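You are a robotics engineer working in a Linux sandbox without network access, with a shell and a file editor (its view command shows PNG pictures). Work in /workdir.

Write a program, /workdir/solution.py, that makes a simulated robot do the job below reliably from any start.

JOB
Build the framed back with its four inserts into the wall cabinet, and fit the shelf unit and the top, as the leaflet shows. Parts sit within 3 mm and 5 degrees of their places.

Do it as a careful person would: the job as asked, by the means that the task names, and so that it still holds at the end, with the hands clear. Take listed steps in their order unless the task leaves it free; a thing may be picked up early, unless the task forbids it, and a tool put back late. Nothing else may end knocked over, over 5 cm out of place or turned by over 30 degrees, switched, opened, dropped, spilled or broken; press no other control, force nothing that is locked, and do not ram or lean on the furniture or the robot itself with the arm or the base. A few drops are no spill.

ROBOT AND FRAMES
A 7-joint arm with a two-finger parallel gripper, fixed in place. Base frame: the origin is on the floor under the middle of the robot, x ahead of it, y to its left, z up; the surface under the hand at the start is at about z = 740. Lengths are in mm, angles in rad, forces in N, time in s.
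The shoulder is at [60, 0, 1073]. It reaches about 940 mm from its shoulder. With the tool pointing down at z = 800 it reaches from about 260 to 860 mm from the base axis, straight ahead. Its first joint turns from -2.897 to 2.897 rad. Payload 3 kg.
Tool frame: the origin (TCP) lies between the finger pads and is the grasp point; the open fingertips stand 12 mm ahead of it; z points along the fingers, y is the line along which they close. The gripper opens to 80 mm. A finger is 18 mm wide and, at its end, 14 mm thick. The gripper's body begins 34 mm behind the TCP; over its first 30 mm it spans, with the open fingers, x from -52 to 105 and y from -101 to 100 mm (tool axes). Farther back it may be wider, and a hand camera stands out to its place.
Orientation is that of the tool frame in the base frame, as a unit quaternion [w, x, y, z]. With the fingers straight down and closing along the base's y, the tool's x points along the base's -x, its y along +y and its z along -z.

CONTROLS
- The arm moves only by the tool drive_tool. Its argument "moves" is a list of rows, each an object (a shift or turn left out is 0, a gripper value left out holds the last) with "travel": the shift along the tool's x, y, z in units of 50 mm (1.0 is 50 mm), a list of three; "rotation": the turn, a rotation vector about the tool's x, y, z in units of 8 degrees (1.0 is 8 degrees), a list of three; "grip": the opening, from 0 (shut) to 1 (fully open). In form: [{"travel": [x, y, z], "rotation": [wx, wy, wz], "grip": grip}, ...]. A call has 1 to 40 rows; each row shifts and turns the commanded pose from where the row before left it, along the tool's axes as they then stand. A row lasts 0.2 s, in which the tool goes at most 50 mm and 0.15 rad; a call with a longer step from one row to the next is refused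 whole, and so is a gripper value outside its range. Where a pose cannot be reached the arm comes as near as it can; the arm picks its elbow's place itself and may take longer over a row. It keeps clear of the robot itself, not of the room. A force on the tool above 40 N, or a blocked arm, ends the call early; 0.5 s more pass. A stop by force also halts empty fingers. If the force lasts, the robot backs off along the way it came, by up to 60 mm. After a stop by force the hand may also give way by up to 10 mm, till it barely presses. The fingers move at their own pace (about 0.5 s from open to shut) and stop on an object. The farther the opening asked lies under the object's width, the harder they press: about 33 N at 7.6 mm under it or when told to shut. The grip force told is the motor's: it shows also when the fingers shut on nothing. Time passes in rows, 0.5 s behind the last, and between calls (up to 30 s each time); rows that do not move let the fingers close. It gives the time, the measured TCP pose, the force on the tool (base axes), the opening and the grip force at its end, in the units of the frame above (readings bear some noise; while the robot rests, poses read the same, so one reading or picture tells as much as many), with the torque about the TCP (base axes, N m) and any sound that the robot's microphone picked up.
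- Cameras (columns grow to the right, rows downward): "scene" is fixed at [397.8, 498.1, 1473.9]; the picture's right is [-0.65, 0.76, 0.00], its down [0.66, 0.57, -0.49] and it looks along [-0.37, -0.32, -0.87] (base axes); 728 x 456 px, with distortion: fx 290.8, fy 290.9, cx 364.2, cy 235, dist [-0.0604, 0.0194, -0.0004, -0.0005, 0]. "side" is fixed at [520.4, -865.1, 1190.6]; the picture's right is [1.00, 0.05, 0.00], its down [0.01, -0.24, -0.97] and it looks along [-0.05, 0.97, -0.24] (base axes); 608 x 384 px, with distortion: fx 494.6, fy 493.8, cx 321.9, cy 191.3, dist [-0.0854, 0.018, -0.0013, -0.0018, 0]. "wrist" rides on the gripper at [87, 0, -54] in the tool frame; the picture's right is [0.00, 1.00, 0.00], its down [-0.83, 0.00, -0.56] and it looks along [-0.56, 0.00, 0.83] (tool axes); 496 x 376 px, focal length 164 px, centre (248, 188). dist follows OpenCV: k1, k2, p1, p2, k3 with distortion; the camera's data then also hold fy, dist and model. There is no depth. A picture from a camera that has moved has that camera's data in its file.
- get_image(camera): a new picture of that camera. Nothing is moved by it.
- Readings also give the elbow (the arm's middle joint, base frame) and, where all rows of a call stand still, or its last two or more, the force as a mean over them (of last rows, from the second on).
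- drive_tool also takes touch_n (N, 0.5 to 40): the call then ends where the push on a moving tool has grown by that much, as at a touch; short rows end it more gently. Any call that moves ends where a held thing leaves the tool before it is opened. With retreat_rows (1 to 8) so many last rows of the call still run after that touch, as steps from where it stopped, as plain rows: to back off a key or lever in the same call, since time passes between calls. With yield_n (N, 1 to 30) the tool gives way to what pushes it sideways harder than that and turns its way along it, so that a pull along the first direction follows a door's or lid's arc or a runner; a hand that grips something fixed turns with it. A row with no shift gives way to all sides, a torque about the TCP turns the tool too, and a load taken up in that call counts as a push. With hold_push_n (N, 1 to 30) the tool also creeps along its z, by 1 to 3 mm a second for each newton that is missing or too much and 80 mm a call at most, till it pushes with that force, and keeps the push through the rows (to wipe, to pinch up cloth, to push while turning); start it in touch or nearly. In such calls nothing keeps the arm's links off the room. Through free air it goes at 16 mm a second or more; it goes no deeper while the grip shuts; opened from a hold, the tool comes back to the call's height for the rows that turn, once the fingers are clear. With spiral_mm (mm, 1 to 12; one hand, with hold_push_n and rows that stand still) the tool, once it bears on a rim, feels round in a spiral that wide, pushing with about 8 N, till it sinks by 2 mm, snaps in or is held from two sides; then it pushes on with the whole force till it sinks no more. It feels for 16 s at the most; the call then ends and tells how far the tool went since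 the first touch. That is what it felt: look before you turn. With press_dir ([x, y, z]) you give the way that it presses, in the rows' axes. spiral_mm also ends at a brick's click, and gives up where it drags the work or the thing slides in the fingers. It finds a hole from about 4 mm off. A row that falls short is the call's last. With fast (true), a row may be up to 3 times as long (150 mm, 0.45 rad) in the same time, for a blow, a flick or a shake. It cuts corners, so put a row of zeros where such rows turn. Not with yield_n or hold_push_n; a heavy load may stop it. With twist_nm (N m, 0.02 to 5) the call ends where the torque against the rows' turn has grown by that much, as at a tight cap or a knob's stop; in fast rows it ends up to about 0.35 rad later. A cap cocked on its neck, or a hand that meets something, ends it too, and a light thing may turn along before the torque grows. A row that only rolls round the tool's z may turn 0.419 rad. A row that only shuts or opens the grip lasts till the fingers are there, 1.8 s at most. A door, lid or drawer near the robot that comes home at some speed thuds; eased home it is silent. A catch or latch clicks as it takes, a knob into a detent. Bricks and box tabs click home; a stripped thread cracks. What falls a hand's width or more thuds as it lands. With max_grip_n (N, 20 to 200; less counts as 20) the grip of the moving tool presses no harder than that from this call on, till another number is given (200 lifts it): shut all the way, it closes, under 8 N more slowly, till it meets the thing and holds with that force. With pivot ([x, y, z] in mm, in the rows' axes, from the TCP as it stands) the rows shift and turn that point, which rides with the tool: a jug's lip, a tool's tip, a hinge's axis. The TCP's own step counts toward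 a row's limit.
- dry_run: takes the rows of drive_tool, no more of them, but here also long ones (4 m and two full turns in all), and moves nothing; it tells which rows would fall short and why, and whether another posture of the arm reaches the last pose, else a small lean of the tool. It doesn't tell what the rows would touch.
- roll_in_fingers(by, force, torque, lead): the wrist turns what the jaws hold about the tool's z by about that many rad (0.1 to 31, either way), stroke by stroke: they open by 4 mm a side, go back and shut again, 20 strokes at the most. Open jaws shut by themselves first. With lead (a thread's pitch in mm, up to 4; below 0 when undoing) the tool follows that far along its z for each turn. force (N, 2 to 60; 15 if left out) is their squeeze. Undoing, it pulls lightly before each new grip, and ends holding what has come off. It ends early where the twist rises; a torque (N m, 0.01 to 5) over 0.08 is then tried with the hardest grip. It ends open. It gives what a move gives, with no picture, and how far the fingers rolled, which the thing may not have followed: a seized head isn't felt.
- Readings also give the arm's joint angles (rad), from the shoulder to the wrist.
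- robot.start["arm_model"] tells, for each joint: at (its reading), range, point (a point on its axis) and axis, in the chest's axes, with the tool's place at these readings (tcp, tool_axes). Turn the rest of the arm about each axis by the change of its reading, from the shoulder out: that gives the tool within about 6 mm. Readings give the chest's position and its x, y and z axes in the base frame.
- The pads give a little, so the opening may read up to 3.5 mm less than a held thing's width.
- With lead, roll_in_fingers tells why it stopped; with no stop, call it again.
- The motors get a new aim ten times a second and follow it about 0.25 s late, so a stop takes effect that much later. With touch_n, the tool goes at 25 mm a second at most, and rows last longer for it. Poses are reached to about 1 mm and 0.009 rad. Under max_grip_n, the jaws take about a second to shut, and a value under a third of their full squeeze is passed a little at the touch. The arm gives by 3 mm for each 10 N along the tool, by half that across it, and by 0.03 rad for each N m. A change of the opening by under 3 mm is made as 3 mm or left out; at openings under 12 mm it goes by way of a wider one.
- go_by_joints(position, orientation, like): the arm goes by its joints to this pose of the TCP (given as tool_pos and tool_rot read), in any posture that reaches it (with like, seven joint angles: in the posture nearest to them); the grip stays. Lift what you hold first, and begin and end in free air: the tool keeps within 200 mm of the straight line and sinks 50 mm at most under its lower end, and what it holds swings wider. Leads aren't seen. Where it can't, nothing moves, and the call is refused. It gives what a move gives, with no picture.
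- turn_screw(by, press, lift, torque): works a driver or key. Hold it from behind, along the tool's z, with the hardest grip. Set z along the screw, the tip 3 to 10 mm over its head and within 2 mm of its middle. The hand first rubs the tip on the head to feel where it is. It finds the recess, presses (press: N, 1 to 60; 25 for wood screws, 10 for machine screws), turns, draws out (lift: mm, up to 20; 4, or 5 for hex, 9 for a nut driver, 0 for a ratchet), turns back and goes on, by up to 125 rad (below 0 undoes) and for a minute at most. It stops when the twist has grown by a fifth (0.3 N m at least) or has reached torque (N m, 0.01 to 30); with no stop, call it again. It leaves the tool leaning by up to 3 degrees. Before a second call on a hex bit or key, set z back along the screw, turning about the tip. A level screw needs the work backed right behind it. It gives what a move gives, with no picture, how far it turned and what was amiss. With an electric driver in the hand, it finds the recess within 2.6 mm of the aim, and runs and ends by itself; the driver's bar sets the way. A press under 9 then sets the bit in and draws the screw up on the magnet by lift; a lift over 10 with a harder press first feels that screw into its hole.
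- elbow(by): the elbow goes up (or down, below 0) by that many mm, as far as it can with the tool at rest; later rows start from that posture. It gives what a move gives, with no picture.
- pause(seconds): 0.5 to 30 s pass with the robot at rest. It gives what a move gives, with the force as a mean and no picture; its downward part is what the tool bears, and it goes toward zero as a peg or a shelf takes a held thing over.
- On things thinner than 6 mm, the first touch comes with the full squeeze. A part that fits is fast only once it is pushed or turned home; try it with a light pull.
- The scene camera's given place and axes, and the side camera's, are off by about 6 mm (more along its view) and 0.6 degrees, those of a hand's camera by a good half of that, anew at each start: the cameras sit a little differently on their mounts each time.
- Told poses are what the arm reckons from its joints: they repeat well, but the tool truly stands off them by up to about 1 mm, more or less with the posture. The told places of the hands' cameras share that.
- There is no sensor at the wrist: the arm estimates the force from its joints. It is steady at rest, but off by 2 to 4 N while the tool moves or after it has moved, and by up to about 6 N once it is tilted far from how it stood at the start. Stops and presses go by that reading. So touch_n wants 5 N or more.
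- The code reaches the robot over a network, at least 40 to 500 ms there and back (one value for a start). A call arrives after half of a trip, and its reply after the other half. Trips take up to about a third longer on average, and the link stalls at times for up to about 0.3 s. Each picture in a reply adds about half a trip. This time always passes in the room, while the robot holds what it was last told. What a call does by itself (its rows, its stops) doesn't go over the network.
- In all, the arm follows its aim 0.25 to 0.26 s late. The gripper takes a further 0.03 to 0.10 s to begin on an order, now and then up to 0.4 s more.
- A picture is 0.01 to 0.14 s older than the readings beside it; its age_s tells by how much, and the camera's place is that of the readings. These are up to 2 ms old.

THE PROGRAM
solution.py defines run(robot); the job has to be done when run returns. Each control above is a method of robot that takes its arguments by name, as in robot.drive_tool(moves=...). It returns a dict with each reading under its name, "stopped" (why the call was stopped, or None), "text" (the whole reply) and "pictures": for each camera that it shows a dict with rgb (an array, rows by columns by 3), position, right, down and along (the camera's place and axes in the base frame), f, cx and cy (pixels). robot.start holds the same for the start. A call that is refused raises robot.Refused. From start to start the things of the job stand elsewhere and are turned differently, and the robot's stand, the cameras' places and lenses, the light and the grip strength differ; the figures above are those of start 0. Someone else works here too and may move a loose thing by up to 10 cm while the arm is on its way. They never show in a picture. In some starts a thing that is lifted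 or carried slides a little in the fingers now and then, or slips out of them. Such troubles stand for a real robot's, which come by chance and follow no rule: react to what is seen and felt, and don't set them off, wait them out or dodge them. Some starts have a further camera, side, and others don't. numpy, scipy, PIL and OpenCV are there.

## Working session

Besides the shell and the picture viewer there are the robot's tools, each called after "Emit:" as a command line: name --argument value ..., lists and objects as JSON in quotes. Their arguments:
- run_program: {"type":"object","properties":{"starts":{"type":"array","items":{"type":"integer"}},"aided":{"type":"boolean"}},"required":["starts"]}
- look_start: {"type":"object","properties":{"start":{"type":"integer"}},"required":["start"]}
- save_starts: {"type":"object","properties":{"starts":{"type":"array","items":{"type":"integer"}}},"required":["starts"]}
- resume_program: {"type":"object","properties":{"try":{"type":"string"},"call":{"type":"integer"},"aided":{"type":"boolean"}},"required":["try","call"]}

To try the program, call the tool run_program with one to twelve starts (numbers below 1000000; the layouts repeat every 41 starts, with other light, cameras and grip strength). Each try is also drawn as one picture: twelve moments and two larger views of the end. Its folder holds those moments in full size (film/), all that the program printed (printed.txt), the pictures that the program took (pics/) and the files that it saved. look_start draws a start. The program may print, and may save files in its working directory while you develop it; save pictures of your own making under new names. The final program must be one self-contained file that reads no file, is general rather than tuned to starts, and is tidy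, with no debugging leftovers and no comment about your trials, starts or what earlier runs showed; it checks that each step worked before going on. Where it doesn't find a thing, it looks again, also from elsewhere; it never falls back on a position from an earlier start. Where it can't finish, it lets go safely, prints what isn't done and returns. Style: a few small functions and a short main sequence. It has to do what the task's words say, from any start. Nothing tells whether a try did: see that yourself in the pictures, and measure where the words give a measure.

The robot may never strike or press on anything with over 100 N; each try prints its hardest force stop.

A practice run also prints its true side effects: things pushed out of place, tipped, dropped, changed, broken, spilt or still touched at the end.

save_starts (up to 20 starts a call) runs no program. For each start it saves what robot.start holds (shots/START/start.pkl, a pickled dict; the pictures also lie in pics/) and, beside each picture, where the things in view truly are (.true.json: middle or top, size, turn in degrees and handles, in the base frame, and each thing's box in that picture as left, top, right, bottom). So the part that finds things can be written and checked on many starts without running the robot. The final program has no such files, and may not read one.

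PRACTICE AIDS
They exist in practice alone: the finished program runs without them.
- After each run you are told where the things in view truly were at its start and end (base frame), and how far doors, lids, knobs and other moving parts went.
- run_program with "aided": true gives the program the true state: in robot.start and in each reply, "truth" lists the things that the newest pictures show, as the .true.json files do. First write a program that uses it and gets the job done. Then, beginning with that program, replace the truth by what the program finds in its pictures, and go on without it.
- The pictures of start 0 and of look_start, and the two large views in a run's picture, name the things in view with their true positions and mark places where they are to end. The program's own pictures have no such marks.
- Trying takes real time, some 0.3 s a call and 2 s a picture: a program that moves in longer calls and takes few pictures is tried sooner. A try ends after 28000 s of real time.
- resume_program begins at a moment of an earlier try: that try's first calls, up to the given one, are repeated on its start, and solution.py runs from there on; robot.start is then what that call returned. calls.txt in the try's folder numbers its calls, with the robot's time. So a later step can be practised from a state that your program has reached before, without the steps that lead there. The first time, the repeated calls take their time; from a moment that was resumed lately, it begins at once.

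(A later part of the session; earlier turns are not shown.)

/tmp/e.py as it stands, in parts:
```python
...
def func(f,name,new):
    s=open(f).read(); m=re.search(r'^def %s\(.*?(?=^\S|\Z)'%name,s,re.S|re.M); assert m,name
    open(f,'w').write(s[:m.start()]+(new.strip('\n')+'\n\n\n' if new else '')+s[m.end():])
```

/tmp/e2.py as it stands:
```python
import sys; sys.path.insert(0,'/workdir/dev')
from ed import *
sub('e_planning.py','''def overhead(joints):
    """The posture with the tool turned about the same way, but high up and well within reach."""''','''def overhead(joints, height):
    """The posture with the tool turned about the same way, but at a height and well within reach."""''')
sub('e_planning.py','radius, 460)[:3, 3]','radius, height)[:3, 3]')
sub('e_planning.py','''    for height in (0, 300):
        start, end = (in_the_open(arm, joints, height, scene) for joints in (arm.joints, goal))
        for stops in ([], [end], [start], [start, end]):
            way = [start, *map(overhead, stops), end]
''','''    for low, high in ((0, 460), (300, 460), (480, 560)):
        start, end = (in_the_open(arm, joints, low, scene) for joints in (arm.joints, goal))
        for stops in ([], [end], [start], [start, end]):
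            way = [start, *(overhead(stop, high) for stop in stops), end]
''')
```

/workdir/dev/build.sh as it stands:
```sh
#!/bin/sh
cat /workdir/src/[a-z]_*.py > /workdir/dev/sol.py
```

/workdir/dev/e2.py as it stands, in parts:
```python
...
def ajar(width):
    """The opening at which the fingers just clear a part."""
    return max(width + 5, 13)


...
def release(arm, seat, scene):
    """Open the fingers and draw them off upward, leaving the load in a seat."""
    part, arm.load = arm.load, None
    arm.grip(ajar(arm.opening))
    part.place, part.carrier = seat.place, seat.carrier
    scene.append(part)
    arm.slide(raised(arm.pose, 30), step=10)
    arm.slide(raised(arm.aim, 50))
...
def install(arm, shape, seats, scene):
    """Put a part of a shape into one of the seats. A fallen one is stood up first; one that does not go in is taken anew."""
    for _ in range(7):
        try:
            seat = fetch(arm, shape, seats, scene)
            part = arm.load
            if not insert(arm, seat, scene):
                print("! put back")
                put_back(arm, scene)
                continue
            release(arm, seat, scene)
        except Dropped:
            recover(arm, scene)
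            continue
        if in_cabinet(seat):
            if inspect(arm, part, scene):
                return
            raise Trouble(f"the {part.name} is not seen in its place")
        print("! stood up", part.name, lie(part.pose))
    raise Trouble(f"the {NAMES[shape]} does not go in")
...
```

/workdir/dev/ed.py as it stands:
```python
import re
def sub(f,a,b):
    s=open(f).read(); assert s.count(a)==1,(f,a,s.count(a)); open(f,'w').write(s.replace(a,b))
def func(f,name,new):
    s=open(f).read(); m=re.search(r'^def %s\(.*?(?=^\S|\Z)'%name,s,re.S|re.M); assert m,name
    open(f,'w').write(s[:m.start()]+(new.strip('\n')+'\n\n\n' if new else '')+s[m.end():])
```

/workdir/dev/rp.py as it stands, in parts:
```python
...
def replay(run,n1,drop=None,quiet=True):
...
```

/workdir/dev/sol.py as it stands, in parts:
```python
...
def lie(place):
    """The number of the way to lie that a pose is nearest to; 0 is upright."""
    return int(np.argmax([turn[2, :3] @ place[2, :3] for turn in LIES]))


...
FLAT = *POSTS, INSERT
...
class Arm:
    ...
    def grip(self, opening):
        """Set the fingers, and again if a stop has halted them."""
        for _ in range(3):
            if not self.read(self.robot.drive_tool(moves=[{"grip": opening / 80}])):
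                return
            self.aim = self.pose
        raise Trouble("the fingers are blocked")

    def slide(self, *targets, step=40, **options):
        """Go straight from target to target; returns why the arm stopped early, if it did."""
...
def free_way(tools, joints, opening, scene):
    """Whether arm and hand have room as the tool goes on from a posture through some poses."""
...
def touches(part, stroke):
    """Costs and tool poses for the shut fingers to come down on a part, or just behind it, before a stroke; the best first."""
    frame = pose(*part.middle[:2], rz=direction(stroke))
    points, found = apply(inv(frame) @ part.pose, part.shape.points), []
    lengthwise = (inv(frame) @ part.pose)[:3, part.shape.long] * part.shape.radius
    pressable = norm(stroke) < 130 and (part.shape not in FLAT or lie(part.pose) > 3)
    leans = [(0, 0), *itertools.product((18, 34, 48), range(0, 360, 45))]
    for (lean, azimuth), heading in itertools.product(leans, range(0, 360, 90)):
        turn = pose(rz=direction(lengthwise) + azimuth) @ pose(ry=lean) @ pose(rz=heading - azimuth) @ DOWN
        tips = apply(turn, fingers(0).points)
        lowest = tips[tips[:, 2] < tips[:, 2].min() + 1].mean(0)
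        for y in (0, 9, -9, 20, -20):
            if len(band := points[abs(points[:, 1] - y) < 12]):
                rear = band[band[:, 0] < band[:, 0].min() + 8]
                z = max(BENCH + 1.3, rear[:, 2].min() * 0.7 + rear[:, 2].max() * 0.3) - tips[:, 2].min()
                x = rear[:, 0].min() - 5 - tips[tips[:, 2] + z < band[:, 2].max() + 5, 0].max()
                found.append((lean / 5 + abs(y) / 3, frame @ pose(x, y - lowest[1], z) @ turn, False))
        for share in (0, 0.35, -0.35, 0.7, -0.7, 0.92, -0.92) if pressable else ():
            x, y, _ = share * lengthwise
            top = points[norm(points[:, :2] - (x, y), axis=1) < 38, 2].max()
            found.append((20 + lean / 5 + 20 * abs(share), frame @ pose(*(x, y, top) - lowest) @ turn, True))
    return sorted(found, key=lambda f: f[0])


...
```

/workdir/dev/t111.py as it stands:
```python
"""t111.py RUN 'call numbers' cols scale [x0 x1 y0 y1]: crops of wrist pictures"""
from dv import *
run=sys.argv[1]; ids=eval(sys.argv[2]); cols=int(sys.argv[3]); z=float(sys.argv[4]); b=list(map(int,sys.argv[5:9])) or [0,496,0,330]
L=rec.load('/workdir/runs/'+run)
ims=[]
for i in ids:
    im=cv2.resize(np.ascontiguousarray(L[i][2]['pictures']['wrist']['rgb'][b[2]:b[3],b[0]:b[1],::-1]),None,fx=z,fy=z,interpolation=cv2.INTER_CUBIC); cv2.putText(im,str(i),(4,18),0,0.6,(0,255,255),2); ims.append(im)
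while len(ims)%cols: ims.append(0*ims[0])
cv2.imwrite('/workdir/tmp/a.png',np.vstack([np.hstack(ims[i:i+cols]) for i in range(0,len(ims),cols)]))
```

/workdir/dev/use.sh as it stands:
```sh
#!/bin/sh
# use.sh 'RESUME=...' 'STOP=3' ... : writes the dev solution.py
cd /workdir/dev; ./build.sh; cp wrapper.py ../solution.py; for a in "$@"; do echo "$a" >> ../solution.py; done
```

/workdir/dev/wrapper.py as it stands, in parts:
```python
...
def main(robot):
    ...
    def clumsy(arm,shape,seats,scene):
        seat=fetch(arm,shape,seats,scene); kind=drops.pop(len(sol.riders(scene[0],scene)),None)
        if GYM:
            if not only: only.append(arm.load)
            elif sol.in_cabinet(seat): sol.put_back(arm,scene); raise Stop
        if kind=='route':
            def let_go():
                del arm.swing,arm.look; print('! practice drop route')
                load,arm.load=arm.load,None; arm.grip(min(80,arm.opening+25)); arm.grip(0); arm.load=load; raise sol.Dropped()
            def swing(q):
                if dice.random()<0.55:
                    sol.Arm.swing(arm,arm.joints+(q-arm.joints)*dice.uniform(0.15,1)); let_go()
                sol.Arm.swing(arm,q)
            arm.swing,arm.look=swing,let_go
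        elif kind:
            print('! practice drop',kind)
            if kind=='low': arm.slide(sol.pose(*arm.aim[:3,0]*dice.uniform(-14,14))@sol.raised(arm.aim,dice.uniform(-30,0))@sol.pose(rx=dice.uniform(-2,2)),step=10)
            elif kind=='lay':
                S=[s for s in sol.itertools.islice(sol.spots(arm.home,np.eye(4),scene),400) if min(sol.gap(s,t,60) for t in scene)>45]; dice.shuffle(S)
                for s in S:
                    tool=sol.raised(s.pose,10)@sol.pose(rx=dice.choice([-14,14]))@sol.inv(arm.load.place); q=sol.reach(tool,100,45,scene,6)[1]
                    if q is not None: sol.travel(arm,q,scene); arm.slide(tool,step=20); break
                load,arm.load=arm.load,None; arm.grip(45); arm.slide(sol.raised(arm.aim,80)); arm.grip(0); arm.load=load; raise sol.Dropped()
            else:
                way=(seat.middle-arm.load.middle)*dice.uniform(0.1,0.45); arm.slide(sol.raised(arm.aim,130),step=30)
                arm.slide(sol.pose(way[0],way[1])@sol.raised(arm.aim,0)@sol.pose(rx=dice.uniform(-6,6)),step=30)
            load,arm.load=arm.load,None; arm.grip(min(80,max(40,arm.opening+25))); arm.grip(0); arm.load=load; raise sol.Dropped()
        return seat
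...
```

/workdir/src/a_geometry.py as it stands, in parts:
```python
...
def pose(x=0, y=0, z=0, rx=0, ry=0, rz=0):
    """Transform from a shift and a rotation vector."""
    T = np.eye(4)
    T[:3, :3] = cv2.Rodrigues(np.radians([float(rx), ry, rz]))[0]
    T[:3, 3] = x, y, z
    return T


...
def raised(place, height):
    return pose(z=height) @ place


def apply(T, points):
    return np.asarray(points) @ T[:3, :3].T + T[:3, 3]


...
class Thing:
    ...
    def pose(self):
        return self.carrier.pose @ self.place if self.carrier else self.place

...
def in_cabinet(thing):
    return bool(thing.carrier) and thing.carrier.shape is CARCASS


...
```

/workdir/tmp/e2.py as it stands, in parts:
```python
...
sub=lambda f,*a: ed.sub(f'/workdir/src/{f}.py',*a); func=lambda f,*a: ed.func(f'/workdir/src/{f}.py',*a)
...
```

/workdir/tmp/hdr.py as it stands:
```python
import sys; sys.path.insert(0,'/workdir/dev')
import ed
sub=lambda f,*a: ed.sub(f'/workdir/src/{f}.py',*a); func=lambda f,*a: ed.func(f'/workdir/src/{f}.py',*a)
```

View /workdir/tmp/a.png

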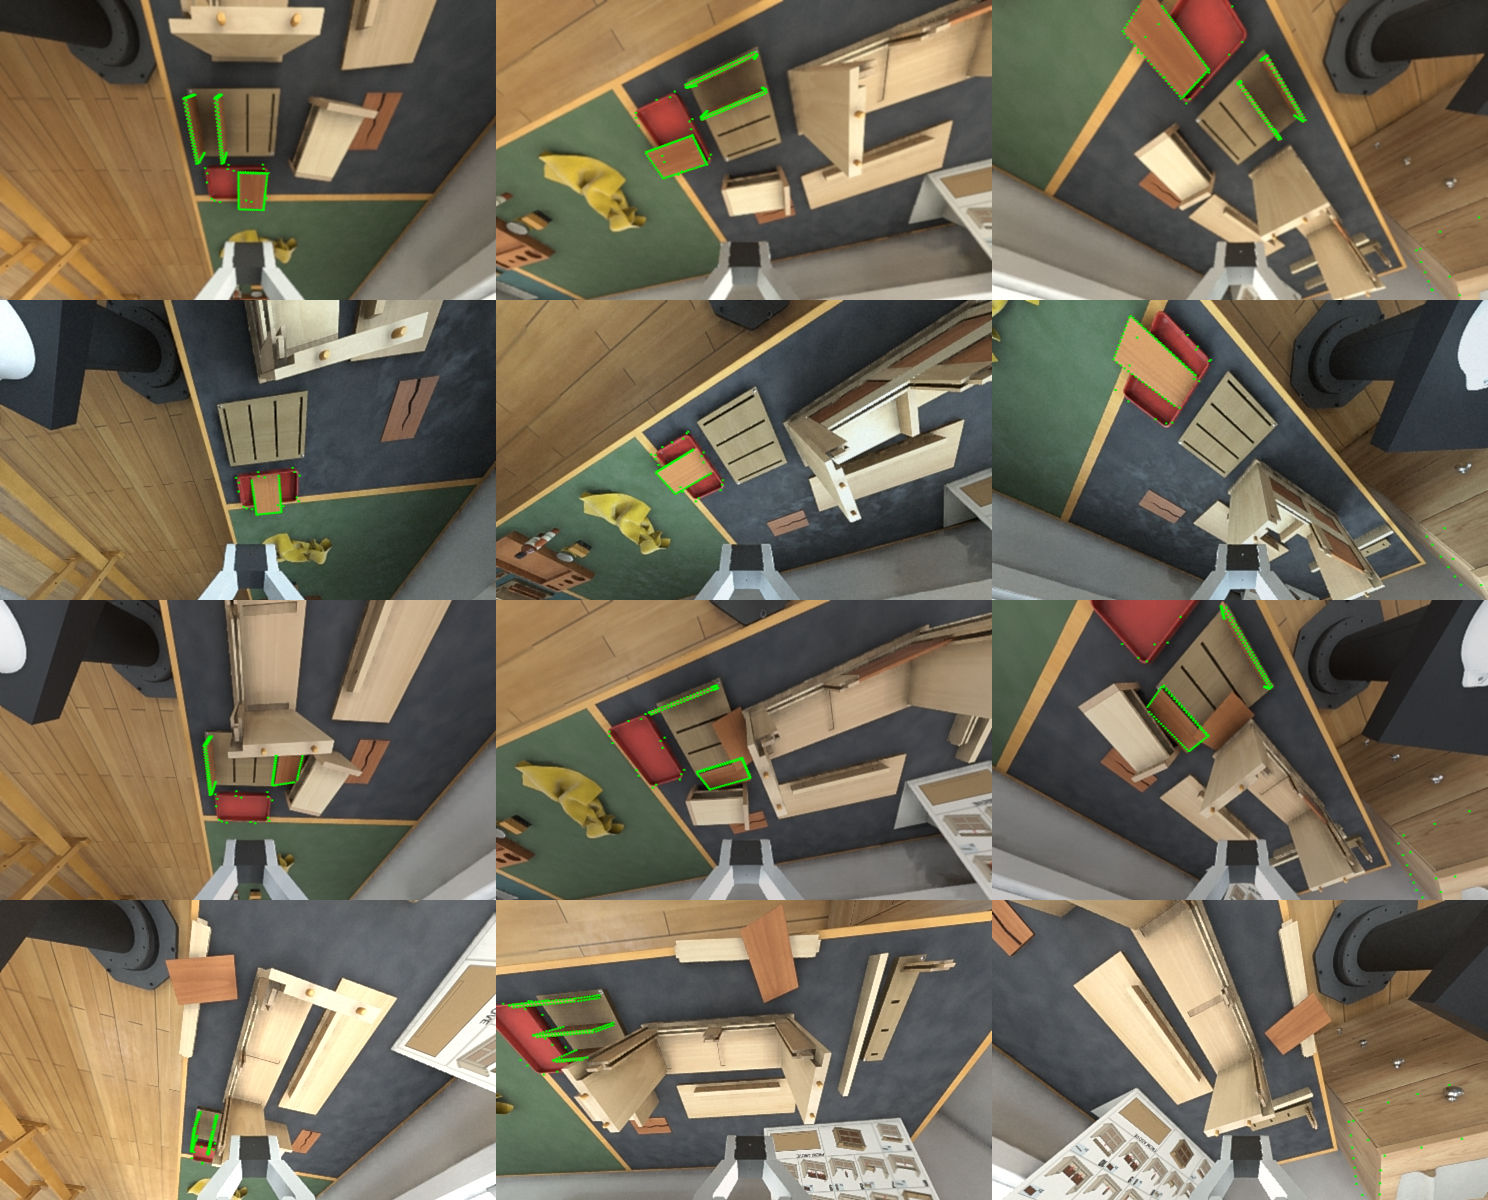

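```bash
cd /workdir && (cat tmp/hdr.py; cat <<'E'
sub('e_planning','''    pressable = norm(stroke) < 130 and (part.shape not in FLAT or lie(part.pose) > 3)
''','''    level = abs(part.pose[2, :3]).max() > 0.99          # from a slope the fingers would skid off and jam
    pressable = level and norm(stroke) < 130 and (part.shape not in FLAT or lie(part.pose) > 3)
''')
E
) > tmp/e2.py; python3 tmp/e2.py; dev/build.sh
awk '/^! measured bottom/{c++} c==1' runs/046_start462/log.txt | grep -v "bottom rail [0-9] \|travel" | sed 's/  */ /g; s/T=\[[^]]*\]//' | cut -c1-150 | head -60; grep -h "^! stood up.*rail [23]" -A400 runs/04[1-6]*/log.txt /dev/null | grep -c xxx; for f in $(grep -l "^! stood up.*rail [23]" runs/0[34]*/log.txt); do echo $f $(grep -E "^! stood up.*rail|^Not done" $f | cut -c1-50 | sed 's/! stood up //'); done
```

```text
! measured bottom rail [ 1.59 22.46 21.3 5.38 124.73 125. ] [ 0. 1. -0.]
 hold bottom rail 6.1 [ -81. 11.34 -15. -39.46 -102.8 102.8 ] [0. 1.5 0. 0. 0. 0. ]
 #99 drive t=215.5 p=[379.0, 438.1, 846.4] F=[-0.2, 0.7, 0.8]  w=35.0 
 #100 drive t=217.4 p=[379.0, 438.4, 946.7] F=[1.1, 0.9, -0.3]  w=35.0 
 #101 go_by t=219.5 p=[378.6, 393.0, 936.6] F=[-0.5, 1.2, 0.6]  w=35.0 
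 #102 go_by t=221.6 p=[373.7, 347.9, 926.0] F=[0.8, 1.7, 0.6]  w=35.0 
 #103 drive t=225.6 p=[373.2, 348.0, 846.0] F=[0.6, 0.8, 0.5]  w=35.0 
 #105 picture
 #106 drive t=229.5 p=[373.3, 348.3, 925.7] F=[0.2, 2.5, -0.3]  w=35.0 
 #107 go_by t=231.2 p=[375.0, 393.5, 915.5] F=[1.2, 0.0, -0.7]  w=35.0 
 #108 go_by t=232.8 p=[383.5, 456.0, 927.4] F=[0.0, 0.9, -0.5]  w=35.0 
 #109 drive t=236.9 p=[383.5, 455.8, 847.1] F=[-0.2, 2.8, 0.2]  w=35.0 
 #111 picture
 slid 0 45.4 45.4
 watch [('carcass', 0.68), ('top', 0.72), ('middle rail', 0.96), ('top rail', 0.97), ('bottom rail', 0.95)]
 far fit 0.96 [-0.41 -0.19 0.13 0.07 0.01 0.1 ]
 #112 drive t=241.9 p=[383.3, 455.9, 797.7] F=[1.3, 2.3, 1.4]  w=35.0 
 #114 picture
 near fit 0.95 [-0.02 0.05 -0.07 0.08 0.03 0.03]
 #115 drive t=246.3 p=[383.5, 455.7, 757.3] F=[0.8, -0.1, 1.5]  w=35.0 
 #116 drive t=247.6 p=[383.7, 455.7, 757.7] F=[1.3, 0.7, 1.5]  w=29.4 
 gripped 29.4 [ 0.27 0.29 -0.08 -0.04 0.16 -0.06]
 #117 drive t=249.7 p=[383.2, 455.9, 787.2] F=[-0.4, 1.3, 0.8]  w=29.4 
 #118 drive t=250.9 p=[383.2, 455.6, 847.2] F=[0.5, 2.1, -0.4]  w=29.4 
 #119 drive t=254.7 p=[383.5, 456.3, 1048.0] F=[0.7, 2.0, -1.2]  w=29.4 
 #120 go_by t=256.8 p=[371.1, 488.6, 1063.5] F=[0.0, 2.6, -0.7]  w=29.4 
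 #121 go_by t=258.9 p=[364.1, 503.1, 1068.8] F=[0.7, 1.3, -0.6]  w=29.4 
 #122 go_by t=261.0 p=[363.5, 504.5, 1066.9] F=[2.1, 0.8, -1.7]  w=29.4 
 #123 go_by t=263.1 p=[368.1, 497.2, 1060.9] F=[0.9, 1.1, -1.6]  w=29.4 
 #124 go_by t=265.4 p=[374.1, 486.0, 1053.8] F=[0.7, 2.6, -7.7]  w=30.1 
 #125 drive t=273.4 p=[374.6, 485.0, 875.5] F=[1.5, 0.6, 0.4]  w=29.4 
 #127 picture
 #128 drive t=276.3 p=[374.8, 485.4, 856.7] F=[2.7, -0.2, 0.9]  w=29.4 
 #130 picture
 fit bottom rail 0.34 [-0.78 1.75 0.1 0.62 0.29 -0.05] 0.84 [ 0.6 0.51 -2.44 4.82 -8.53 0.07]
 #131 drive t=280.2 p=[374.3, 485.3, 845.8] F=[1.2, 0.8, 0.5]  w=29.4 
 #132 drive t=281.5 p=[374.2, 485.1, 833.5] F=[0.6, 0.9, 1.0]  w=29.4 
 #134 picture
 fit bottom rail 0.79 [-0.22 -0.19 0.17 0.17 -0.01 0.01] 0.71 [ 1.61 2.65 -0.8 2.35 -3.06 -0.02]
 #135 drive t=285.1 p=[374.2, 484.9, 825.1] F=[1.8, -1.2, 0.1]  w=29.4 
 at [ 0. 0. 18. 0. 0. 0.] [-0.42 -0.24 17.83 0.06 -0.16 0.05] 
 #136 drive t=286.6 p=[375.0, 485.6, 822.8] F=[2.8, 0.7, -0.4]  w=29.4 
 at [ 0. 0. 15. 0. 0. 0.] [ 0.38 0.46 15.53 0.06 -0.16 0.05] 
 #137 drive t=288.5 p=[375.5, 485.3, 807.9] F=[1.3, 0.8, 0.8]  w=29.4 stopped in row 4: the force on the tool changed by as much a
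 at [ 0. 0. -3. 0. 0. 0.] [ 0.87 0.26 0.62 0.01 -0.17 -0.05] STOP
 #139 picture
 fit bottom rail 0.87 [-0.34 0.04 0.05 -0.02 -0.23 -0.02] 0.87 [-0.99 -0.42 0.27 0.63 -1.13 -0.05]
 end [-0.69 0.4 0.61 -0.05 -0.34 -0.1 ] left 0.8
 #140 drive t=291.7 p=[374.6, 485.3, 807.8] F=[1.3, 0.7, -0.1]  w=34.7 
 #141 drive t=293.1 p=[373.7, 485.1, 837.0] F=[0.9, -0.8, -0.2]  w=34.7 
 #142 drive t=295.2 p=[374.4, 485.6, 1056.8] F=[1.2, 1.6, -0.4]  w=34.7 
! stood up bottom rail 2
 hold bottom rail -0.8 [128. 0. -22. -64.51 -0. 168.04] [0. 0. 0. 0. 0. 0.]
 #143 drive t=297.3 p=[374.4, 485.4, 1056.3] F=[1.3, 1.2, 0.7]  w=16.7 
 #144 drive t=298.9 p=[374.6, 485.3, 1075.5] F=[1.4, 0.1, 0.2]  w=16.7 
 #145 go_by t=300.9 p=[353.8, 512.2, 1078.5] F=[1.1, 0.9, -1.5]  w=16.7 
 #146 go_by t=302.8 p=[337.4, 528.6, 1082.2] F=[1.6, -0.2, 0.4]  w=16.7 
 #147 go_by t=304.9 p=[325.7, 535.3, 1087.5] F=[1.5, -0.3, 0.3]  w=16.7 
 #148 go_by t=306.9 p=[317.7, 533.0, 1096.2] F=[-0.9, 0.3, -0.1]  w=16.7 
 #149 go_by t=308.9 p=[311.4, 524.6, 1105.7] F=[0.4, -0.1, 0.4]  w=16.7 
0
runs/030_start0/log.txt bottom rail 2 Not done, as the arm finds no free way. Still to f
runs/030_start1/log.txt bottom rail 2 bottom rail 0
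runs/030_start64/log.txt bottom rail 3 bottom rail 0
runs/036_start290/log.txt middle rail 3 Not done, as the middle rail is not found. Still t
runs/036_start319/log.txt bottom rail 2 bottom rail 3 bottom rail 0
runs/037_start337/log.txt top rail 3 Not done, as the arm was stopped: the force on the
runs/042_start413/log.txt bottom rail 2 bottom rail 0
runs/042_start418/log.txt top rail 3 top rail 3 top rail 0
runs/042_start422/log.txt bottom rail 3 bottom rail 3 Not done, as the bottom rail is not found. Still t
runs/043_start425/log.txt middle rail 2 middle rail 0 Not done, as the muntin is not found. Still to fit
runs/043_start430/log.txt middle rail 3 middle rail 3 Not done, as the middle rail does not go in. Still
runs/043_start431/log.txt bottom rail 3 bottom rail 0 Not done, as the arm finds no free way. Still to f
runs/043_start436/log.txt bottom rail 3 bottom rail 0
runs/046_start462/log.txt bottom rail 2 Not done, as the bottom rail is not found. Still t
```

```bash
cd /workdir && awk '/#149 /{c=1} c==1' runs/046_start462/log.txt | grep -v "bottom rail [0-9] \|travel" | sed 's/  */ /g; s/T=\[[^]]*\]//' | cut -c1-130 | head -24; cd dev; python3 t111.py 046_start462 "[139]+[n for n in range(150,175) if n in $(grep picture ../runs/046_start462/log.txt | awk 'BEGIN{printf "("}{printf substr($1,2)","}END{print ")"}')][:5]" 3 1
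```

```text
 #149 go_by t=308.9 p=[311.4, 524.6, 1105.7] F=[0.4, -0.1, 0.4]  w=16.7 
 #150 go_by t=310.8 p=[303.3, 510.7, 1116.1] F=[1.7, 0.2, 0.3]  w=16.7 
 #151 drive t=314.1 p=[303.0, 511.0, 1056.2] F=[1.0, 0.3, 1.0]  w=16.7 
 #153 picture
 #154 drive t=318.1 p=[303.7, 511.4, 1116.3] F=[2.0, 1.5, -0.6]  w=16.7 
 #155 go_by t=320.1 p=[309.2, 501.7, 1105.1] F=[-0.2, 2.4, 0.0]  w=16.7 
 #156 go_by t=322.0 p=[316.6, 493.8, 1099.3] F=[2.0, -0.8, 1.4]  w=16.7 
 #157 go_by t=324.0 p=[329.4, 487.5, 1097.6] F=[1.3, 0.7, 0.2]  w=16.7 
 #158 go_by t=326.0 p=[346.9, 481.1, 1099.7] F=[0.2, 1.3, 0.3]  w=16.7 
 #159 go_by t=328.0 p=[369.6, 473.0, 1103.5] F=[0.1, 1.6, 2.1]  w=16.7 
 #161 picture
 slid 46 24.4 13.5
 watch [('carcass', 0.77)]
 far fit 0.17 [ 46.12 -10.19 6.03 0.65 0.03 0.07]
 #162 drive t=331.2 p=[369.5, 473.1, 1103.6] F=[-0.1, 1.5, 2.1]  w=16.7 
 #163 go_by t=333.4 p=[358.0, 468.8, 1083.6] F=[0.9, 2.4, -1.0]  w=16.7 
 #164 go_by t=335.5 p=[353.7, 465.4, 1068.5] F=[1.1, 1.6, 0.9]  w=16.7 
 #165 go_by t=337.6 p=[355.2, 464.0, 1060.8] F=[0.4, 0.4, 1.5]  w=16.7 
 #166 go_by t=340.4 p=[360.4, 467.3, 1060.6] F=[1.7, 0.2, 0.3]  w=16.7 
 #168 picture
 #169 go_by t=344.9 p=[360.3, 467.4, 1060.7] F=[0.8, 0.4, -1.1]  w=16.7 
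 #170 go_by t=346.9 p=[360.3, 467.7, 1060.0] F=[-0.2, 0.7, -0.7]  w=16.7 
 #172 picture
 #173 go_by t=350.6 p=[360.6, 467.6, 1060.1] F=[0.3, 1.7, -1.2]  w=16.7 
```

View /workdir/tmp/a.png

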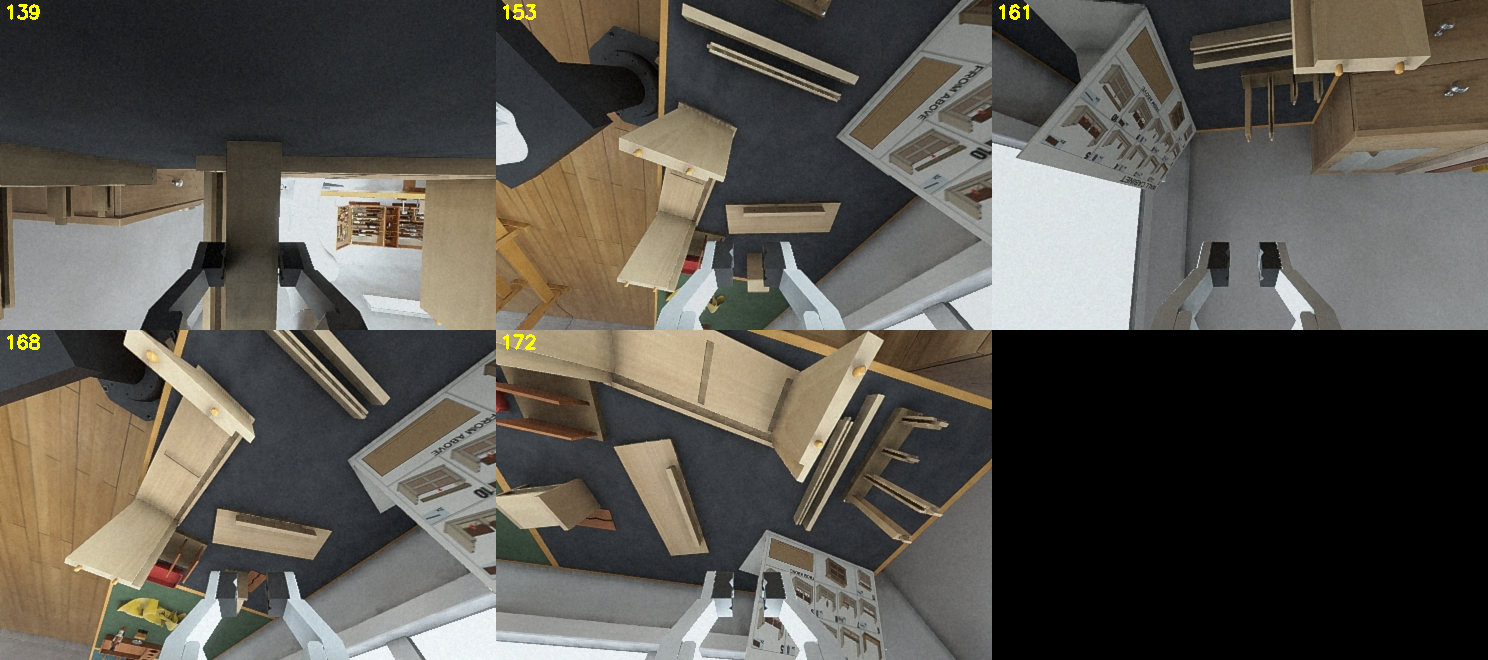

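```bash
cd /workdir && (cat tmp/hdr.py; cat <<'E'
func('f_handling','release','''def release(arm, seat, scene):
    """Open the fingers and draw them off till they are above the load, which stays in a seat."""
    part, arm.load = arm.load, None
    arm.grip(ajar(arm.opening))
    back, top = arm.pose @ pose(z=-45), apply(part.pose, part.shape.points)[:, 2].max()
    way = [back, raised(back, max(50, top + 25 - back[2, 3]))]
    if in_cabinet(seat) or not free_way(way, arm.joints, arm.opening, scene):
        way = [raised(arm.pose, 30), raised(arm.pose, max(80, top + 25 - arm.pose[2, 3]))]
    part.place, part.carrier, part.refound = seat.place, seat.carrier, False
    scene.append(part)
    arm.slide(way[0], step=10)
    arm.slide(way[1])
''')
E
) > tmp/e2.py; python3 tmp/e2.py; sed -i 's/sol.pose(rx=dice.choice(\[-14,14\]))/sol.pose(rx=dice.choice([-1,1])*(33 if shape in sol.RAILS else 14))/' dev/wrapper.py
cp -r src bak/src_run047; dev/use.sh 'GYM=lambda s:[("bottom","lay"),("top r","lay"),("middle","lay")]'; cd dev; python3 - <<'E'
from rp import *
a,sc=replay('046_start462',140)
print(a.load, [t.name for t in sc][-3:])
E
```

```text
None ['split insert', 'furniture', 'bottom rail']
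```

Emit:
run_program --starts '[471,472,473,474,475,476,477,479,480,481,482,483]'

```text
start 471: the program ran to its end; ended at 349 s after 253 calls; force stops 0; side effects: none; picture: runs/047_start471/film.png
truly, at the start (base frame, mm): 
truly, at the end (base frame, mm): wall cabinet carcass middle [526.0, 332.0, 847.0], turned -62.0 degrees; long rail middle [266.0, 408.0, 755.0], turned 134.0 degrees; long rail middle [392.0, 591.0, 755.0], turned 44.0 degrees; tenoned rail middle [420.0, 537.0, 754.0], turned 46.0 degrees; long stile middle [296.0, 581.0, 828.0], turned 135.0 degrees; short muntin middle [219.0, 505.0, 785.0], turned -45.0 degrees; long stile middle [334.0, 619.0, 828.0], turned -45.0 degrees; short muntin middle [257.0, 543.0, 785.0], turned -45.0 degrees; cherry insert middle [765.0, 168.0, 777.0], turned -45.0 degrees; cherry insert middle [730.0, 133.0, 777.0], turned -45.0 degrees; cherry insert middle [694.0, 98.0, 777.0], turned -45.0 degrees; cherry insert middle [659.0, 62.0, 777.0], turned -45.0 degrees; shelf unit middle [888.0, 176.0, 788.0], turned -11.0 degrees; cabinet top board middle [683.0, 439.0, 759.0], turned -46.0 degrees; cabinet leaflet middle [533.0, 849.0, 873.0], turned -50.0 degrees
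! practice drop lay
! dropped bottom rail at [265.6  408.09 925.41] home [265.26 407.42 755.21]
! OK bottom
! practice drop lay
! dropped top rail at [392.59 591.5  925.6 ] home [391.89 590.83 755.21]
! OK top r
! practice drop lay
! dropped middle rail at [419.96 536.75 924.59] home [419.65 537.06 754.29]
! OK middle
! stopped
real 434 s, waiting 270 s, 253 calls

start 472: the program ran to its end; ended at 468 s after 275 calls; force stops 0; side effects: none; picture: runs/047_start472/film.png
truly, at the start (base frame, mm): 
truly, at the end (base frame, mm): 
! practice drop lay
! dropped bottom rail at [359.15 579.27 926.17] home [359.21 579.25 756.21]
! OK bottom
! practice drop lay
! dropped top rail at [312.34 646.03 926.15] home [312.85 646.19 755.84]
! OK top r
! practice drop lay
! dropped middle rail at [371.54 646.17 925.26] home [370.8  647.05 754.86]
! OK middle
! stopped
real 508 s, waiting 317 s, 275 calls

start 473: the program ran to its end; ended at 367 s after 249 calls; force stops 1, the hardest at 40 N; side effects: none; picture: runs/047_start473/film.png
truly, at the start (base frame, mm): 
truly, at the end (base frame, mm): wall cabinet carcass middle [507.0, 3.0, 847.0], turned -94.0 degrees; long rail middle [391.0, 38.0, 755.0], turned -97.0 degrees; long rail middle [550.0, 284.0, 755.0], turned 3.0 degrees; tenoned rail middle [549.0, 223.0, 754.0], turned -1.0 degrees; long stile middle [520.0, 352.0, 828.0], turned 90.0 degrees; short muntin middle [412.0, 352.0, 785.0], turned -90.0 degrees; long stile middle [574.0, 352.0, 828.0], turned -90.0 degrees; short muntin middle [466.0, 352.0, 785.0], turned -90.0 degrees; cherry insert middle [560.0, -272.0, 777.0], turned -90.0 degrees; cherry insert middle [510.0, -272.0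, 777.0], turned -90.0 degrees; cherry insert middle [460.0, -272.0, 777.0], turned -90.0 degrees; cherry insert middle [410.0, -272.0, 777.0], turned -90.0 degrees; shelf unit middle [643.0, -327.0, 788.0], turned -102.0 degrees; cabinet top board middle [704.0, -18.0, 759.0], turned -95.0 degrees; cabinet leaflet middle [811.0, 385.0, 873.0], turned -90.0 degrees
! practice drop lay
! dropped bottom rail at [391.52  37.19 923.82] home [391.65  37.38 754.02]
! OK bottom
! practice drop lay
! dropped top rail at [550.29 283.1  924.42] home [550.08 282.92 754.42]
! OK top r
! practice drop lay
! dropped middle rail at [548.3  229.59 922.62] home [548.81 229.59 753.23]
! OK middle
! stopped
real 444 s, waiting 277 s, 249 calls

start 474: the program ran to its end; ended at 2609 s after 1510 calls; force stops 1, the hardest at 40 N; side effects: none; picture: runs/047_start474/film.png
truly, at the start (base frame, mm): 
truly, at the end (base frame, mm): 
4.64  0.  ] False
! rake bottom rail [786.8  472.07 758.55] [ 0.39  0.4  -0.83] [-10.05  34.57   0.  ] False
! rake bottom rail [692.82 570.73 758.47] [ 0.38  0.41 -0.83] [35.02 -8.34  0.  ] False
! rake bottom rail [667.04 611.73 758.25] [ 0.39  0.4  -0.83] [ 31.55 -17.33   0.  ] False
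! FAIL bottom the bottom rail cannot be picked up
! practice drop lay
! dropped top rail at [256.53 596.4  924.68] home [256.99 596.35 754.39]
! OK top r
! practice drop lay
! dropped middle rail at [247.17 462.29 924.18] home [247.13 462.31 754.04]
! OK middle
! stopped
real 2297 s, waiting 1675 s, 1510 calls

start 475: the program ran to its end; ended at 668 s after 401 calls; force stops 0; side effects: none; picture: runs/047_start475/film.png
truly, at the start (base frame, mm): 
truly, at the end (base frame, mm): wall cabinet carcass middle [304.0, 426.0, 847.0], turned 130.0 degrees; long rail middle [141.0, 570.0, 755.0], turned 46.0 degrees; long rail middle [121.0, 681.0, 755.0], turned 42.0 degrees; tenoned rail middle [198.0, 681.0, 754.0], turned 45.0 degrees; long stile middle [83.0, 723.0, 828.0], turned 135.0 degrees; short muntin middle [7.0, 646.0, 785.0], turned -45.0 degrees; long stile middle [122.0, 761.0, 828.0], turned -45.0 degrees; short muntin middle [45.0, 684.0, 785.0], turned -45.0 degrees; cherry insert middle [553.0, 310.0, 777.0], turned -45.0 degrees; cherry insert middle [518.0, 274.0, 777.0], turned -45.0 degrees; cherry insert middle [482.0, 239.0, 777.0], turned -45.0 degrees; cherry insert middle [447.0, 204.0, 777.0], turned -45.0 degrees; shelf unit middle [720.0, 351.0, 788.0], turned -32.0 degrees; cabinet top board middle [519.0, 616.0, 759.0], turned -87.0 degrees; cabinet leaflet middle [291.0, 978.0, 873.0], turned -49.0 degrees
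! practice drop lay
! dropped bottom rail at [153.15 557.43 925.06] home [153.54 557.94 755.2 ]
! found again bottom rail [ -3.67   2.12   5.72 -88.29  -2.85   3.2 ] [ 0.   -1.    0.03]
! measured bottom rail [  -3.9     1.89    5.68    4.06 -125.47 -125.09] [-0.  1.  0.]
! stood up bottom rail 3
! stood up bottom rail 0
! OK bottom
! practice drop lay
! dropped top rail at [121.59 679.98 924.72] home [121.1  680.57 754.48]
! OK top r
! practice drop lay
! dropped middle rail at [199.65 678.76 924.38] home [200.29 679.63 753.99]
! OK middle
! stopped
real 719 s, waiting 473 s, 401 calls

start 476: the program ran to its end; ended at 420 s after 281 calls; force stops 0; side effects: none; picture: runs/047_start476/film.png
truly, at the start (base frame, mm): wall cabinet carcass middle [425.0, 257.0, 847.0], turned -55.0 degrees; long rail middle [324.0, 477.0, 755.0], turned 57.0 degrees; long rail middle [243.0, 501.0, 755.0], turned 41.0 degrees; tenoned rail middle [165.0, 651.0, 754.0], turned -141.0 degrees; long stile middle [190.0, 546.0, 828.0], turned 135.0 degrees; short muntin middle [113.0, 470.0, 785.0], turned -45.0 degrees; long stile middle [228.0, 584.0, 828.0], turned -45.0 degrees; short muntin middle [151.0, 508.0, 785.0], turned -45.0 degrees; cherry insert middle [659.0, 133.0, 777.0], turned -45.0 degrees; cherry insert middle [624.0, 98.0, 777.0], turned -45.0 degrees; cherry insert middle [588.0, 62.0, 777.0], turned -45.0 degrees; cherry insert middle [553.0, 27.0, 777.0], turned -45.0 degrees; shelf unit middle [774.0, 293.0, 788.0], turned 48.0 degrees; cabinet top board middle [591.0, 427.0, 759.0], turned -49.0 degrees
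truly, at the end (base frame, mm): 
! practice drop lay
! dropped bottom rail at [323.28 475.81 924.65] home [323.57 476.57 754.72]
! dropped bottom rail at [324.06 476.95 976.78] home [323.75 476.86 754.68]
! OK bottom
! practice drop lay
! dropped top rail at [241.84 500.48 924.75] home [242.46 500.24 754.69]
! OK top r
! practice drop lay
! dropped middle rail at [163.87 650.8  923.28] home [164.35 650.62 753.36]
! OK middle
! stopped
real 470 s, waiting 311 s, 281 calls

start 477: the program ran to its end; ended at 402 s after 276 calls; force stops 0; side effects: none; picture: runs/047_start477/film.png
truly, at the start (base frame, mm): 
truly, at the end (base frame, mm): 
! practice drop lay
! dropped bottom rail at [356.76 504.   925.05] home [357.4  503.64 754.55]
! OK bottom
! practice drop lay
! dropped top rail at [295.15 549.9  924.37] home [294.97 549.85 754.36]
! OK top r
! practice drop lay
! dropped middle rail at [334.69 534.29 923.37] home [335.17 534.21 753.37]
! OK middle
! stopped
real 474 s, waiting 305 s, 276 calls

start 479: the program ran to its end; ended at 465 s after 289 calls; force stops 0; side effects: none; picture: runs/047_start479/film.png
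truly, at the start (base frame, mm): wall cabinet carcass middle [408.0, 393.0, 847.0], turned -47.0 degrees; long rail middle [288.0, 583.0, 755.0], turned 42.0 degrees; long rail middle [211.0, 635.0, 755.0], turned 49.0 degrees; tenoned rail middle [248.0, 603.0, 754.0], turned 44.0 degrees; long stile middle [154.0, 652.0, 828.0], turned 135.0 degrees; short muntin middle [78.0, 576.0, 785.0], turned -45.0 degrees; long stile middle [192.0, 690.0, 828.0], turned -45.0 degrees; short muntin middle [116.0, 614.0, 785.0], turned -45.0 degrees; cherry insert middle [624.0, 239.0, 777.0], turned -45.0 degrees; cherry insert middle [588.0, 204.0, 777.0], turned -45.0 degrees; cherry insert middle [553.0, 168.0, 777.0], turned -45.0 degrees; cherry insert middle [518.0, 133.0, 777.0], turned -45.0 degrees; shelf unit middle [700.0, 292.0, 788.0], turned -47.0 degrees; cabinet top board middle [630.0, 538.0, 759.0], turned -143.0 degrees
truly, at the end (base frame, mm): 
! practice drop lay
! dropped bottom rail at [236.31 535.93 923.91] home [236.87 535.62 754.05]
! OK bottom
! practice drop lay
! dropped top rail at [212.03 634.96 925.16] home [212.17 634.64 754.86]
! OK top r
! practice drop lay
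! dropped middle rail at [248.57 602.94 924.46] home [248.89 603.2  754.44]
! OK middle
! stopped
real 535 s, waiting 335 s, 289 calls

start 480: the program ran to its end; ended at 448 s after 308 calls; force stops 0; side effects: none; picture: runs/047_start480/film.png
truly, at the start (base frame, mm): 
truly, at the end (base frame, mm): wall cabinet carcass middle [503.0, 407.0, 847.0], turned -41.0 degrees; long rail middle [306.0, 543.0, 755.0], turned 58.0 degrees; long rail middle [223.0, 575.0, 755.0], turned 43.0 degrees; tenoned rail middle [95.0, 687.0, 754.0], turned 41.0 degrees; long stile middle [190.0, 617.0, 828.0], turned 135.0 degrees; short muntin middle [113.0, 540.0, 785.0], turned -45.0 degrees; long stile middle [228.0, 655.0, 828.0], turned -45.0 degrees; short muntin middle [151.0, 578.0, 785.0], turned -45.0 degrees; cherry insert middle [659.0, 204.0, 777.0], turned -45.0 degrees; cherry insert middle [624.0, 168.0, 777.0], turned -45.0 degrees; cherry insert middle [588.0, 133.0, 777.0], turned -45.0 degrees; cherry insert middle [553.0, 98.0, 777.0], turned -45.0 degrees; shelf unit middle [777.0, 245.0, 788.0], turned -35.0 degrees; cabinet top board middle [632.0, 524.0, 759.0], turned 133.0 degrees; cotton rag middle [-322.0, 576.0, 883.0], its own corners [[-318.0, 397.0, 881.0], [-149.0, 569.0, 882.0], [-326.0, 753.0, 881.0], [-501.0, 580.0, 882.0]], 96% lying open; cabinet leaflet middle [437.0, 887.0, 873.0], turned -48.0 degrees
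! practice drop lay
! dropped bottom rail at [304.64 541.02 926.47] home [304.97 541.69 756.52]
! OK bottom
! practice drop lay
! dropped top rail at [221.97 577.27 926.81] home [221.69 577.74 756.5 ]
! withdraw
! OK top r
! practice drop lay
! dropped middle rail at [ 94.21 687.08 925.72] home [ 95.49 686.1  755.62]
! OK middle
! stopped
real 514 s, waiting 346 s, 308 calls

start 481: the program ran to its end; ended at 479 s after 322 calls; force stops 0; side effects: none; picture: runs/047_start481/film.png
truly, at the start (base frame, mm): wall cabinet carcass middle [517.0, 371.0, 847.0], turned 138.0 degrees; long rail middle [401.0, 522.0, 755.0], turned 44.0 degrees; long rail middle [321.0, 576.0, 755.0], turned 48.0 degrees; tenoned rail middle [374.0, 565.0, 754.0], turned 43.0 degrees; long stile middle [260.0, 617.0, 828.0], turned 135.0 degrees; short muntin middle [184.0, 540.0, 785.0], turned -45.0 degrees; long stile middle [298.0, 655.0, 828.0], turned -45.0 degrees; short muntin middle [222.0, 578.0, 785.0], turned -45.0 degrees; cherry insert middle [730.0, 204.0, 777.0], turned -45.0 degrees; cherry insert middle [694.0, 168.0, 777.0], turned -45.0 degrees; cherry insert middle [659.0, 133.0, 777.0], turned -45.0 degrees; cherry insert middle [624.0, 98.0, 777.0], turned -45.0 degrees; shelf unit middle [816.0, 250.0, 788.0], turned -139.0 degrees; cabinet top board middle [653.0, 471.0, 759.0], turned -41.0 degrees
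truly, at the end (base frame, mm): wall cabinet carcass middle [517.0, 371.0, 847.0], turned 138.0 degrees; long rail middle [350.0, 473.0, 755.0], turned 43.0 degrees; long rail middle [322.0, 576.0, 755.0], turned 47.0 degrees; tenoned rail middle [374.0, 565.0, 754.0], turned 42.0 degrees; long stile middle [260.0, 617.0, 828.0], turned 135.0 degrees; short muntin middle [184.0, 540.0, 785.0], turned -45.0 degrees; long stile middle [298.0, 655.0, 828.0], turned -45.0 degrees; short muntin middle [222.0, 578.0, 785.0], turned -45.0 degrees; cherry insert middle [730.0, 204.0, 777.0], turned -45.0 degrees; cherry insert middle [694.0, 168.0, 777.0], turned -45.0 degrees; cherry insert middle [659.0, 133.0, 777.0], turned -45.0 degrees; cherry insert middle [624.0, 98.0, 777.0], turned -45.0 degrees; shelf unit middle [816.0, 250.0, 788.0], turned -139.0 degrees; cabinet top board middle [653.0, 471.0, 759.0], turned -41.0 degrees; cabinet leaflet middle [476.0, 871.0, 873.0], turned -42.0 degrees
! practice drop lay
! dropped bottom rail at [351.08 473.07 925.02] home [350.8  473.27 754.71]
! OK bottom
! practice drop lay
! dropped top rail at [321.27 576.44 926.35] home [321.29 576.15 755.66]
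! withdraw
! OK top r
! practice drop lay
! dropped middle rail at [373.65 565.48 924.11] home [374.42 565.19 753.91]
! OK middle
! stopped
real 556 s, waiting 370 s, 322 calls

start 482: the program ran to its end; ended at 512 s after 341 calls; force stops 0; side effects: none; picture: runs/047_start482/film.png
truly, at the start (base frame, mm): wall cabinet carcass middle [384.0, 394.0, 847.0], turned -41.0 degrees; long rail middle [294.0, 584.0, 755.0], turned 41.0 degrees; long rail middle [206.0, 638.0, 755.0], turned 49.0 degrees; tenoned rail middle [234.0, 593.0, 754.0], turned 49.0 degrees; long stile middle [154.0, 652.0, 828.0], turned 135.0 degrees; short muntin middle [78.0, 576.0, 785.0], turned -45.0 degrees; long stile middle [192.0, 690.0, 828.0], turned -45.0 degrees; short muntin middle [116.0, 614.0, 785.0], turned -45.0 degrees; cherry insert middle [624.0, 239.0, 777.0], turned -45.0 degrees; cherry insert middle [588.0, 204.0, 777.0], turned -45.0 degrees; cherry insert middle [553.0, 168.0, 777.0], turned -45.0 degrees; cherry insert middle [518.0, 133.0, 777.0], turned -45.0 degrees; shelf unit middle [695.0, 303.0, 788.0], turned 98.0 degrees; cabinet top board middle [528.0, 513.0, 759.0], turned -45.0 degrees; scrap tray middle [670.0, 83.0, 751.0], turned -45.0 degrees
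truly, at the end (base frame, mm): 
! practice drop lay
! dropped bottom rail at [393.73 524.19 925.81] home [393.65 524.16 755.29]
! OK bottom
! practice drop lay
! dropped top rail at [205.61 637.35 923.94] home [206.02 637.92 754.55]
! dropped top rail at [207.47 636.35 843.4 ] home [206.8  636.98 754.69]
! OK top r
! practice drop lay
! dropped middle rail at [257.79 619.83 923.49] home [258.06 619.92 753.19]
! OK middle
! stopped
real 597 s, waiting 385 s, 341 calls

start 483: the program ran to its end; ended at 727 s after 451 calls; force stops 0; side effects: none; picture: runs/047_start483/film.png
truly, at the start (base frame, mm): wall cabinet carcass middle [259.0, 401.0, 847.0], turned -48.0 degrees; long rail middle [-33.0, 503.0, 755.0], turned 136.0 degrees; long rail middle [176.0, 606.0, 755.0], turned 45.0 degrees; tenoned rail middle [82.0, 619.0, 754.0], turned 35.0 degrees; long stile middle [13.0, 652.0, 828.0], turned 135.0 degrees; short muntin middle [-64.0, 576.0, 785.0], turned -45.0 degrees; long stile middle [51.0, 690.0, 828.0], turned -45.0 degrees; short muntin middle [-25.0, 614.0, 785.0], turned -45.0 degrees; cherry insert middle [482.0, 239.0, 777.0], turned -45.0 degrees; cherry insert middle [447.0, 204.0, 777.0], turned -45.0 degrees; cherry insert middle [412.0, 168.0, 777.0], turned -45.0 degrees; cherry insert middle [376.0, 133.0, 777.0], turned -45.0 degrees; shelf unit middle [653.0, 387.0, 788.0], turned 73.0 degrees; cabinet top board middle [395.0, 507.0, 759.0], turned -39.0 degrees
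truly, at the end (base frame, mm): wall cabinet carcass middle [259.0, 401.0, 847.0], turned -48.0 degrees; long rail middle [-30.0, 483.0, 755.0], turned 140.0 degrees; long rail middle [176.0, 607.0, 755.0], turned 45.0 degrees; tenoned rail middle [76.0, 624.0, 754.0], turned 39.0 degrees; long stile middle [13.0, 652.0, 828.0], turned 135.0 degrees; short muntin middle [-64.0, 576.0, 785.0], turned -45.0 degrees; long stile middle [51.0, 690.0, 828.0], turned -45.0 degrees; short muntin middle [-25.0, 614.0, 785.0], turned -45.0 degrees; cherry insert middle [482.0, 239.0, 777.0], turned -45.0 degrees; cherry insert middle [447.0, 204.0, 777.0], turned -45.0 degrees; cherry insert middle [412.0, 168.0, 777.0], turned -45.0 degrees; cherry insert middle [376.0, 133.0, 777.0], turned -45.0 degrees; shelf unit middle [653.0, 387.0, 788.0], turned 73.0 degrees; cabinet top board middle [395.0, 507.0, 759.0], turned -39.0 degrees; cabinet leaflet middle [261.0, 927.0, 873.0], turned -41.0 degrees
.  ] False
! rake bottom rail [-168.62  616.05  757.68] [-0. -0. -1.] [ 26.9  -23.92   0.  ] False
! found again bottom rail [   0.87   -3.83   -1.88    0.06  -62.86 -168.64] [-0.    1.    0.06]
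! measured bottom rail [   1.07   -4.5    -1.92   -0.03  -67.23 -166.67] [0. 1. 0.]
! stood up bottom rail 2
! stood up bottom rail 0
! OK bottom
! practice drop lay
! dropped top rail at [176.12 607.13 924.44] home [176.04 606.97 754.2 ]
! OK top r
! practice drop lay
! dropped middle rail at [ 80.88 618.56 923.43] home [ 81.4  618.74 753.36]
! OK middle
! stopped
real 780 s, waiting 475 s, 451 calls
```

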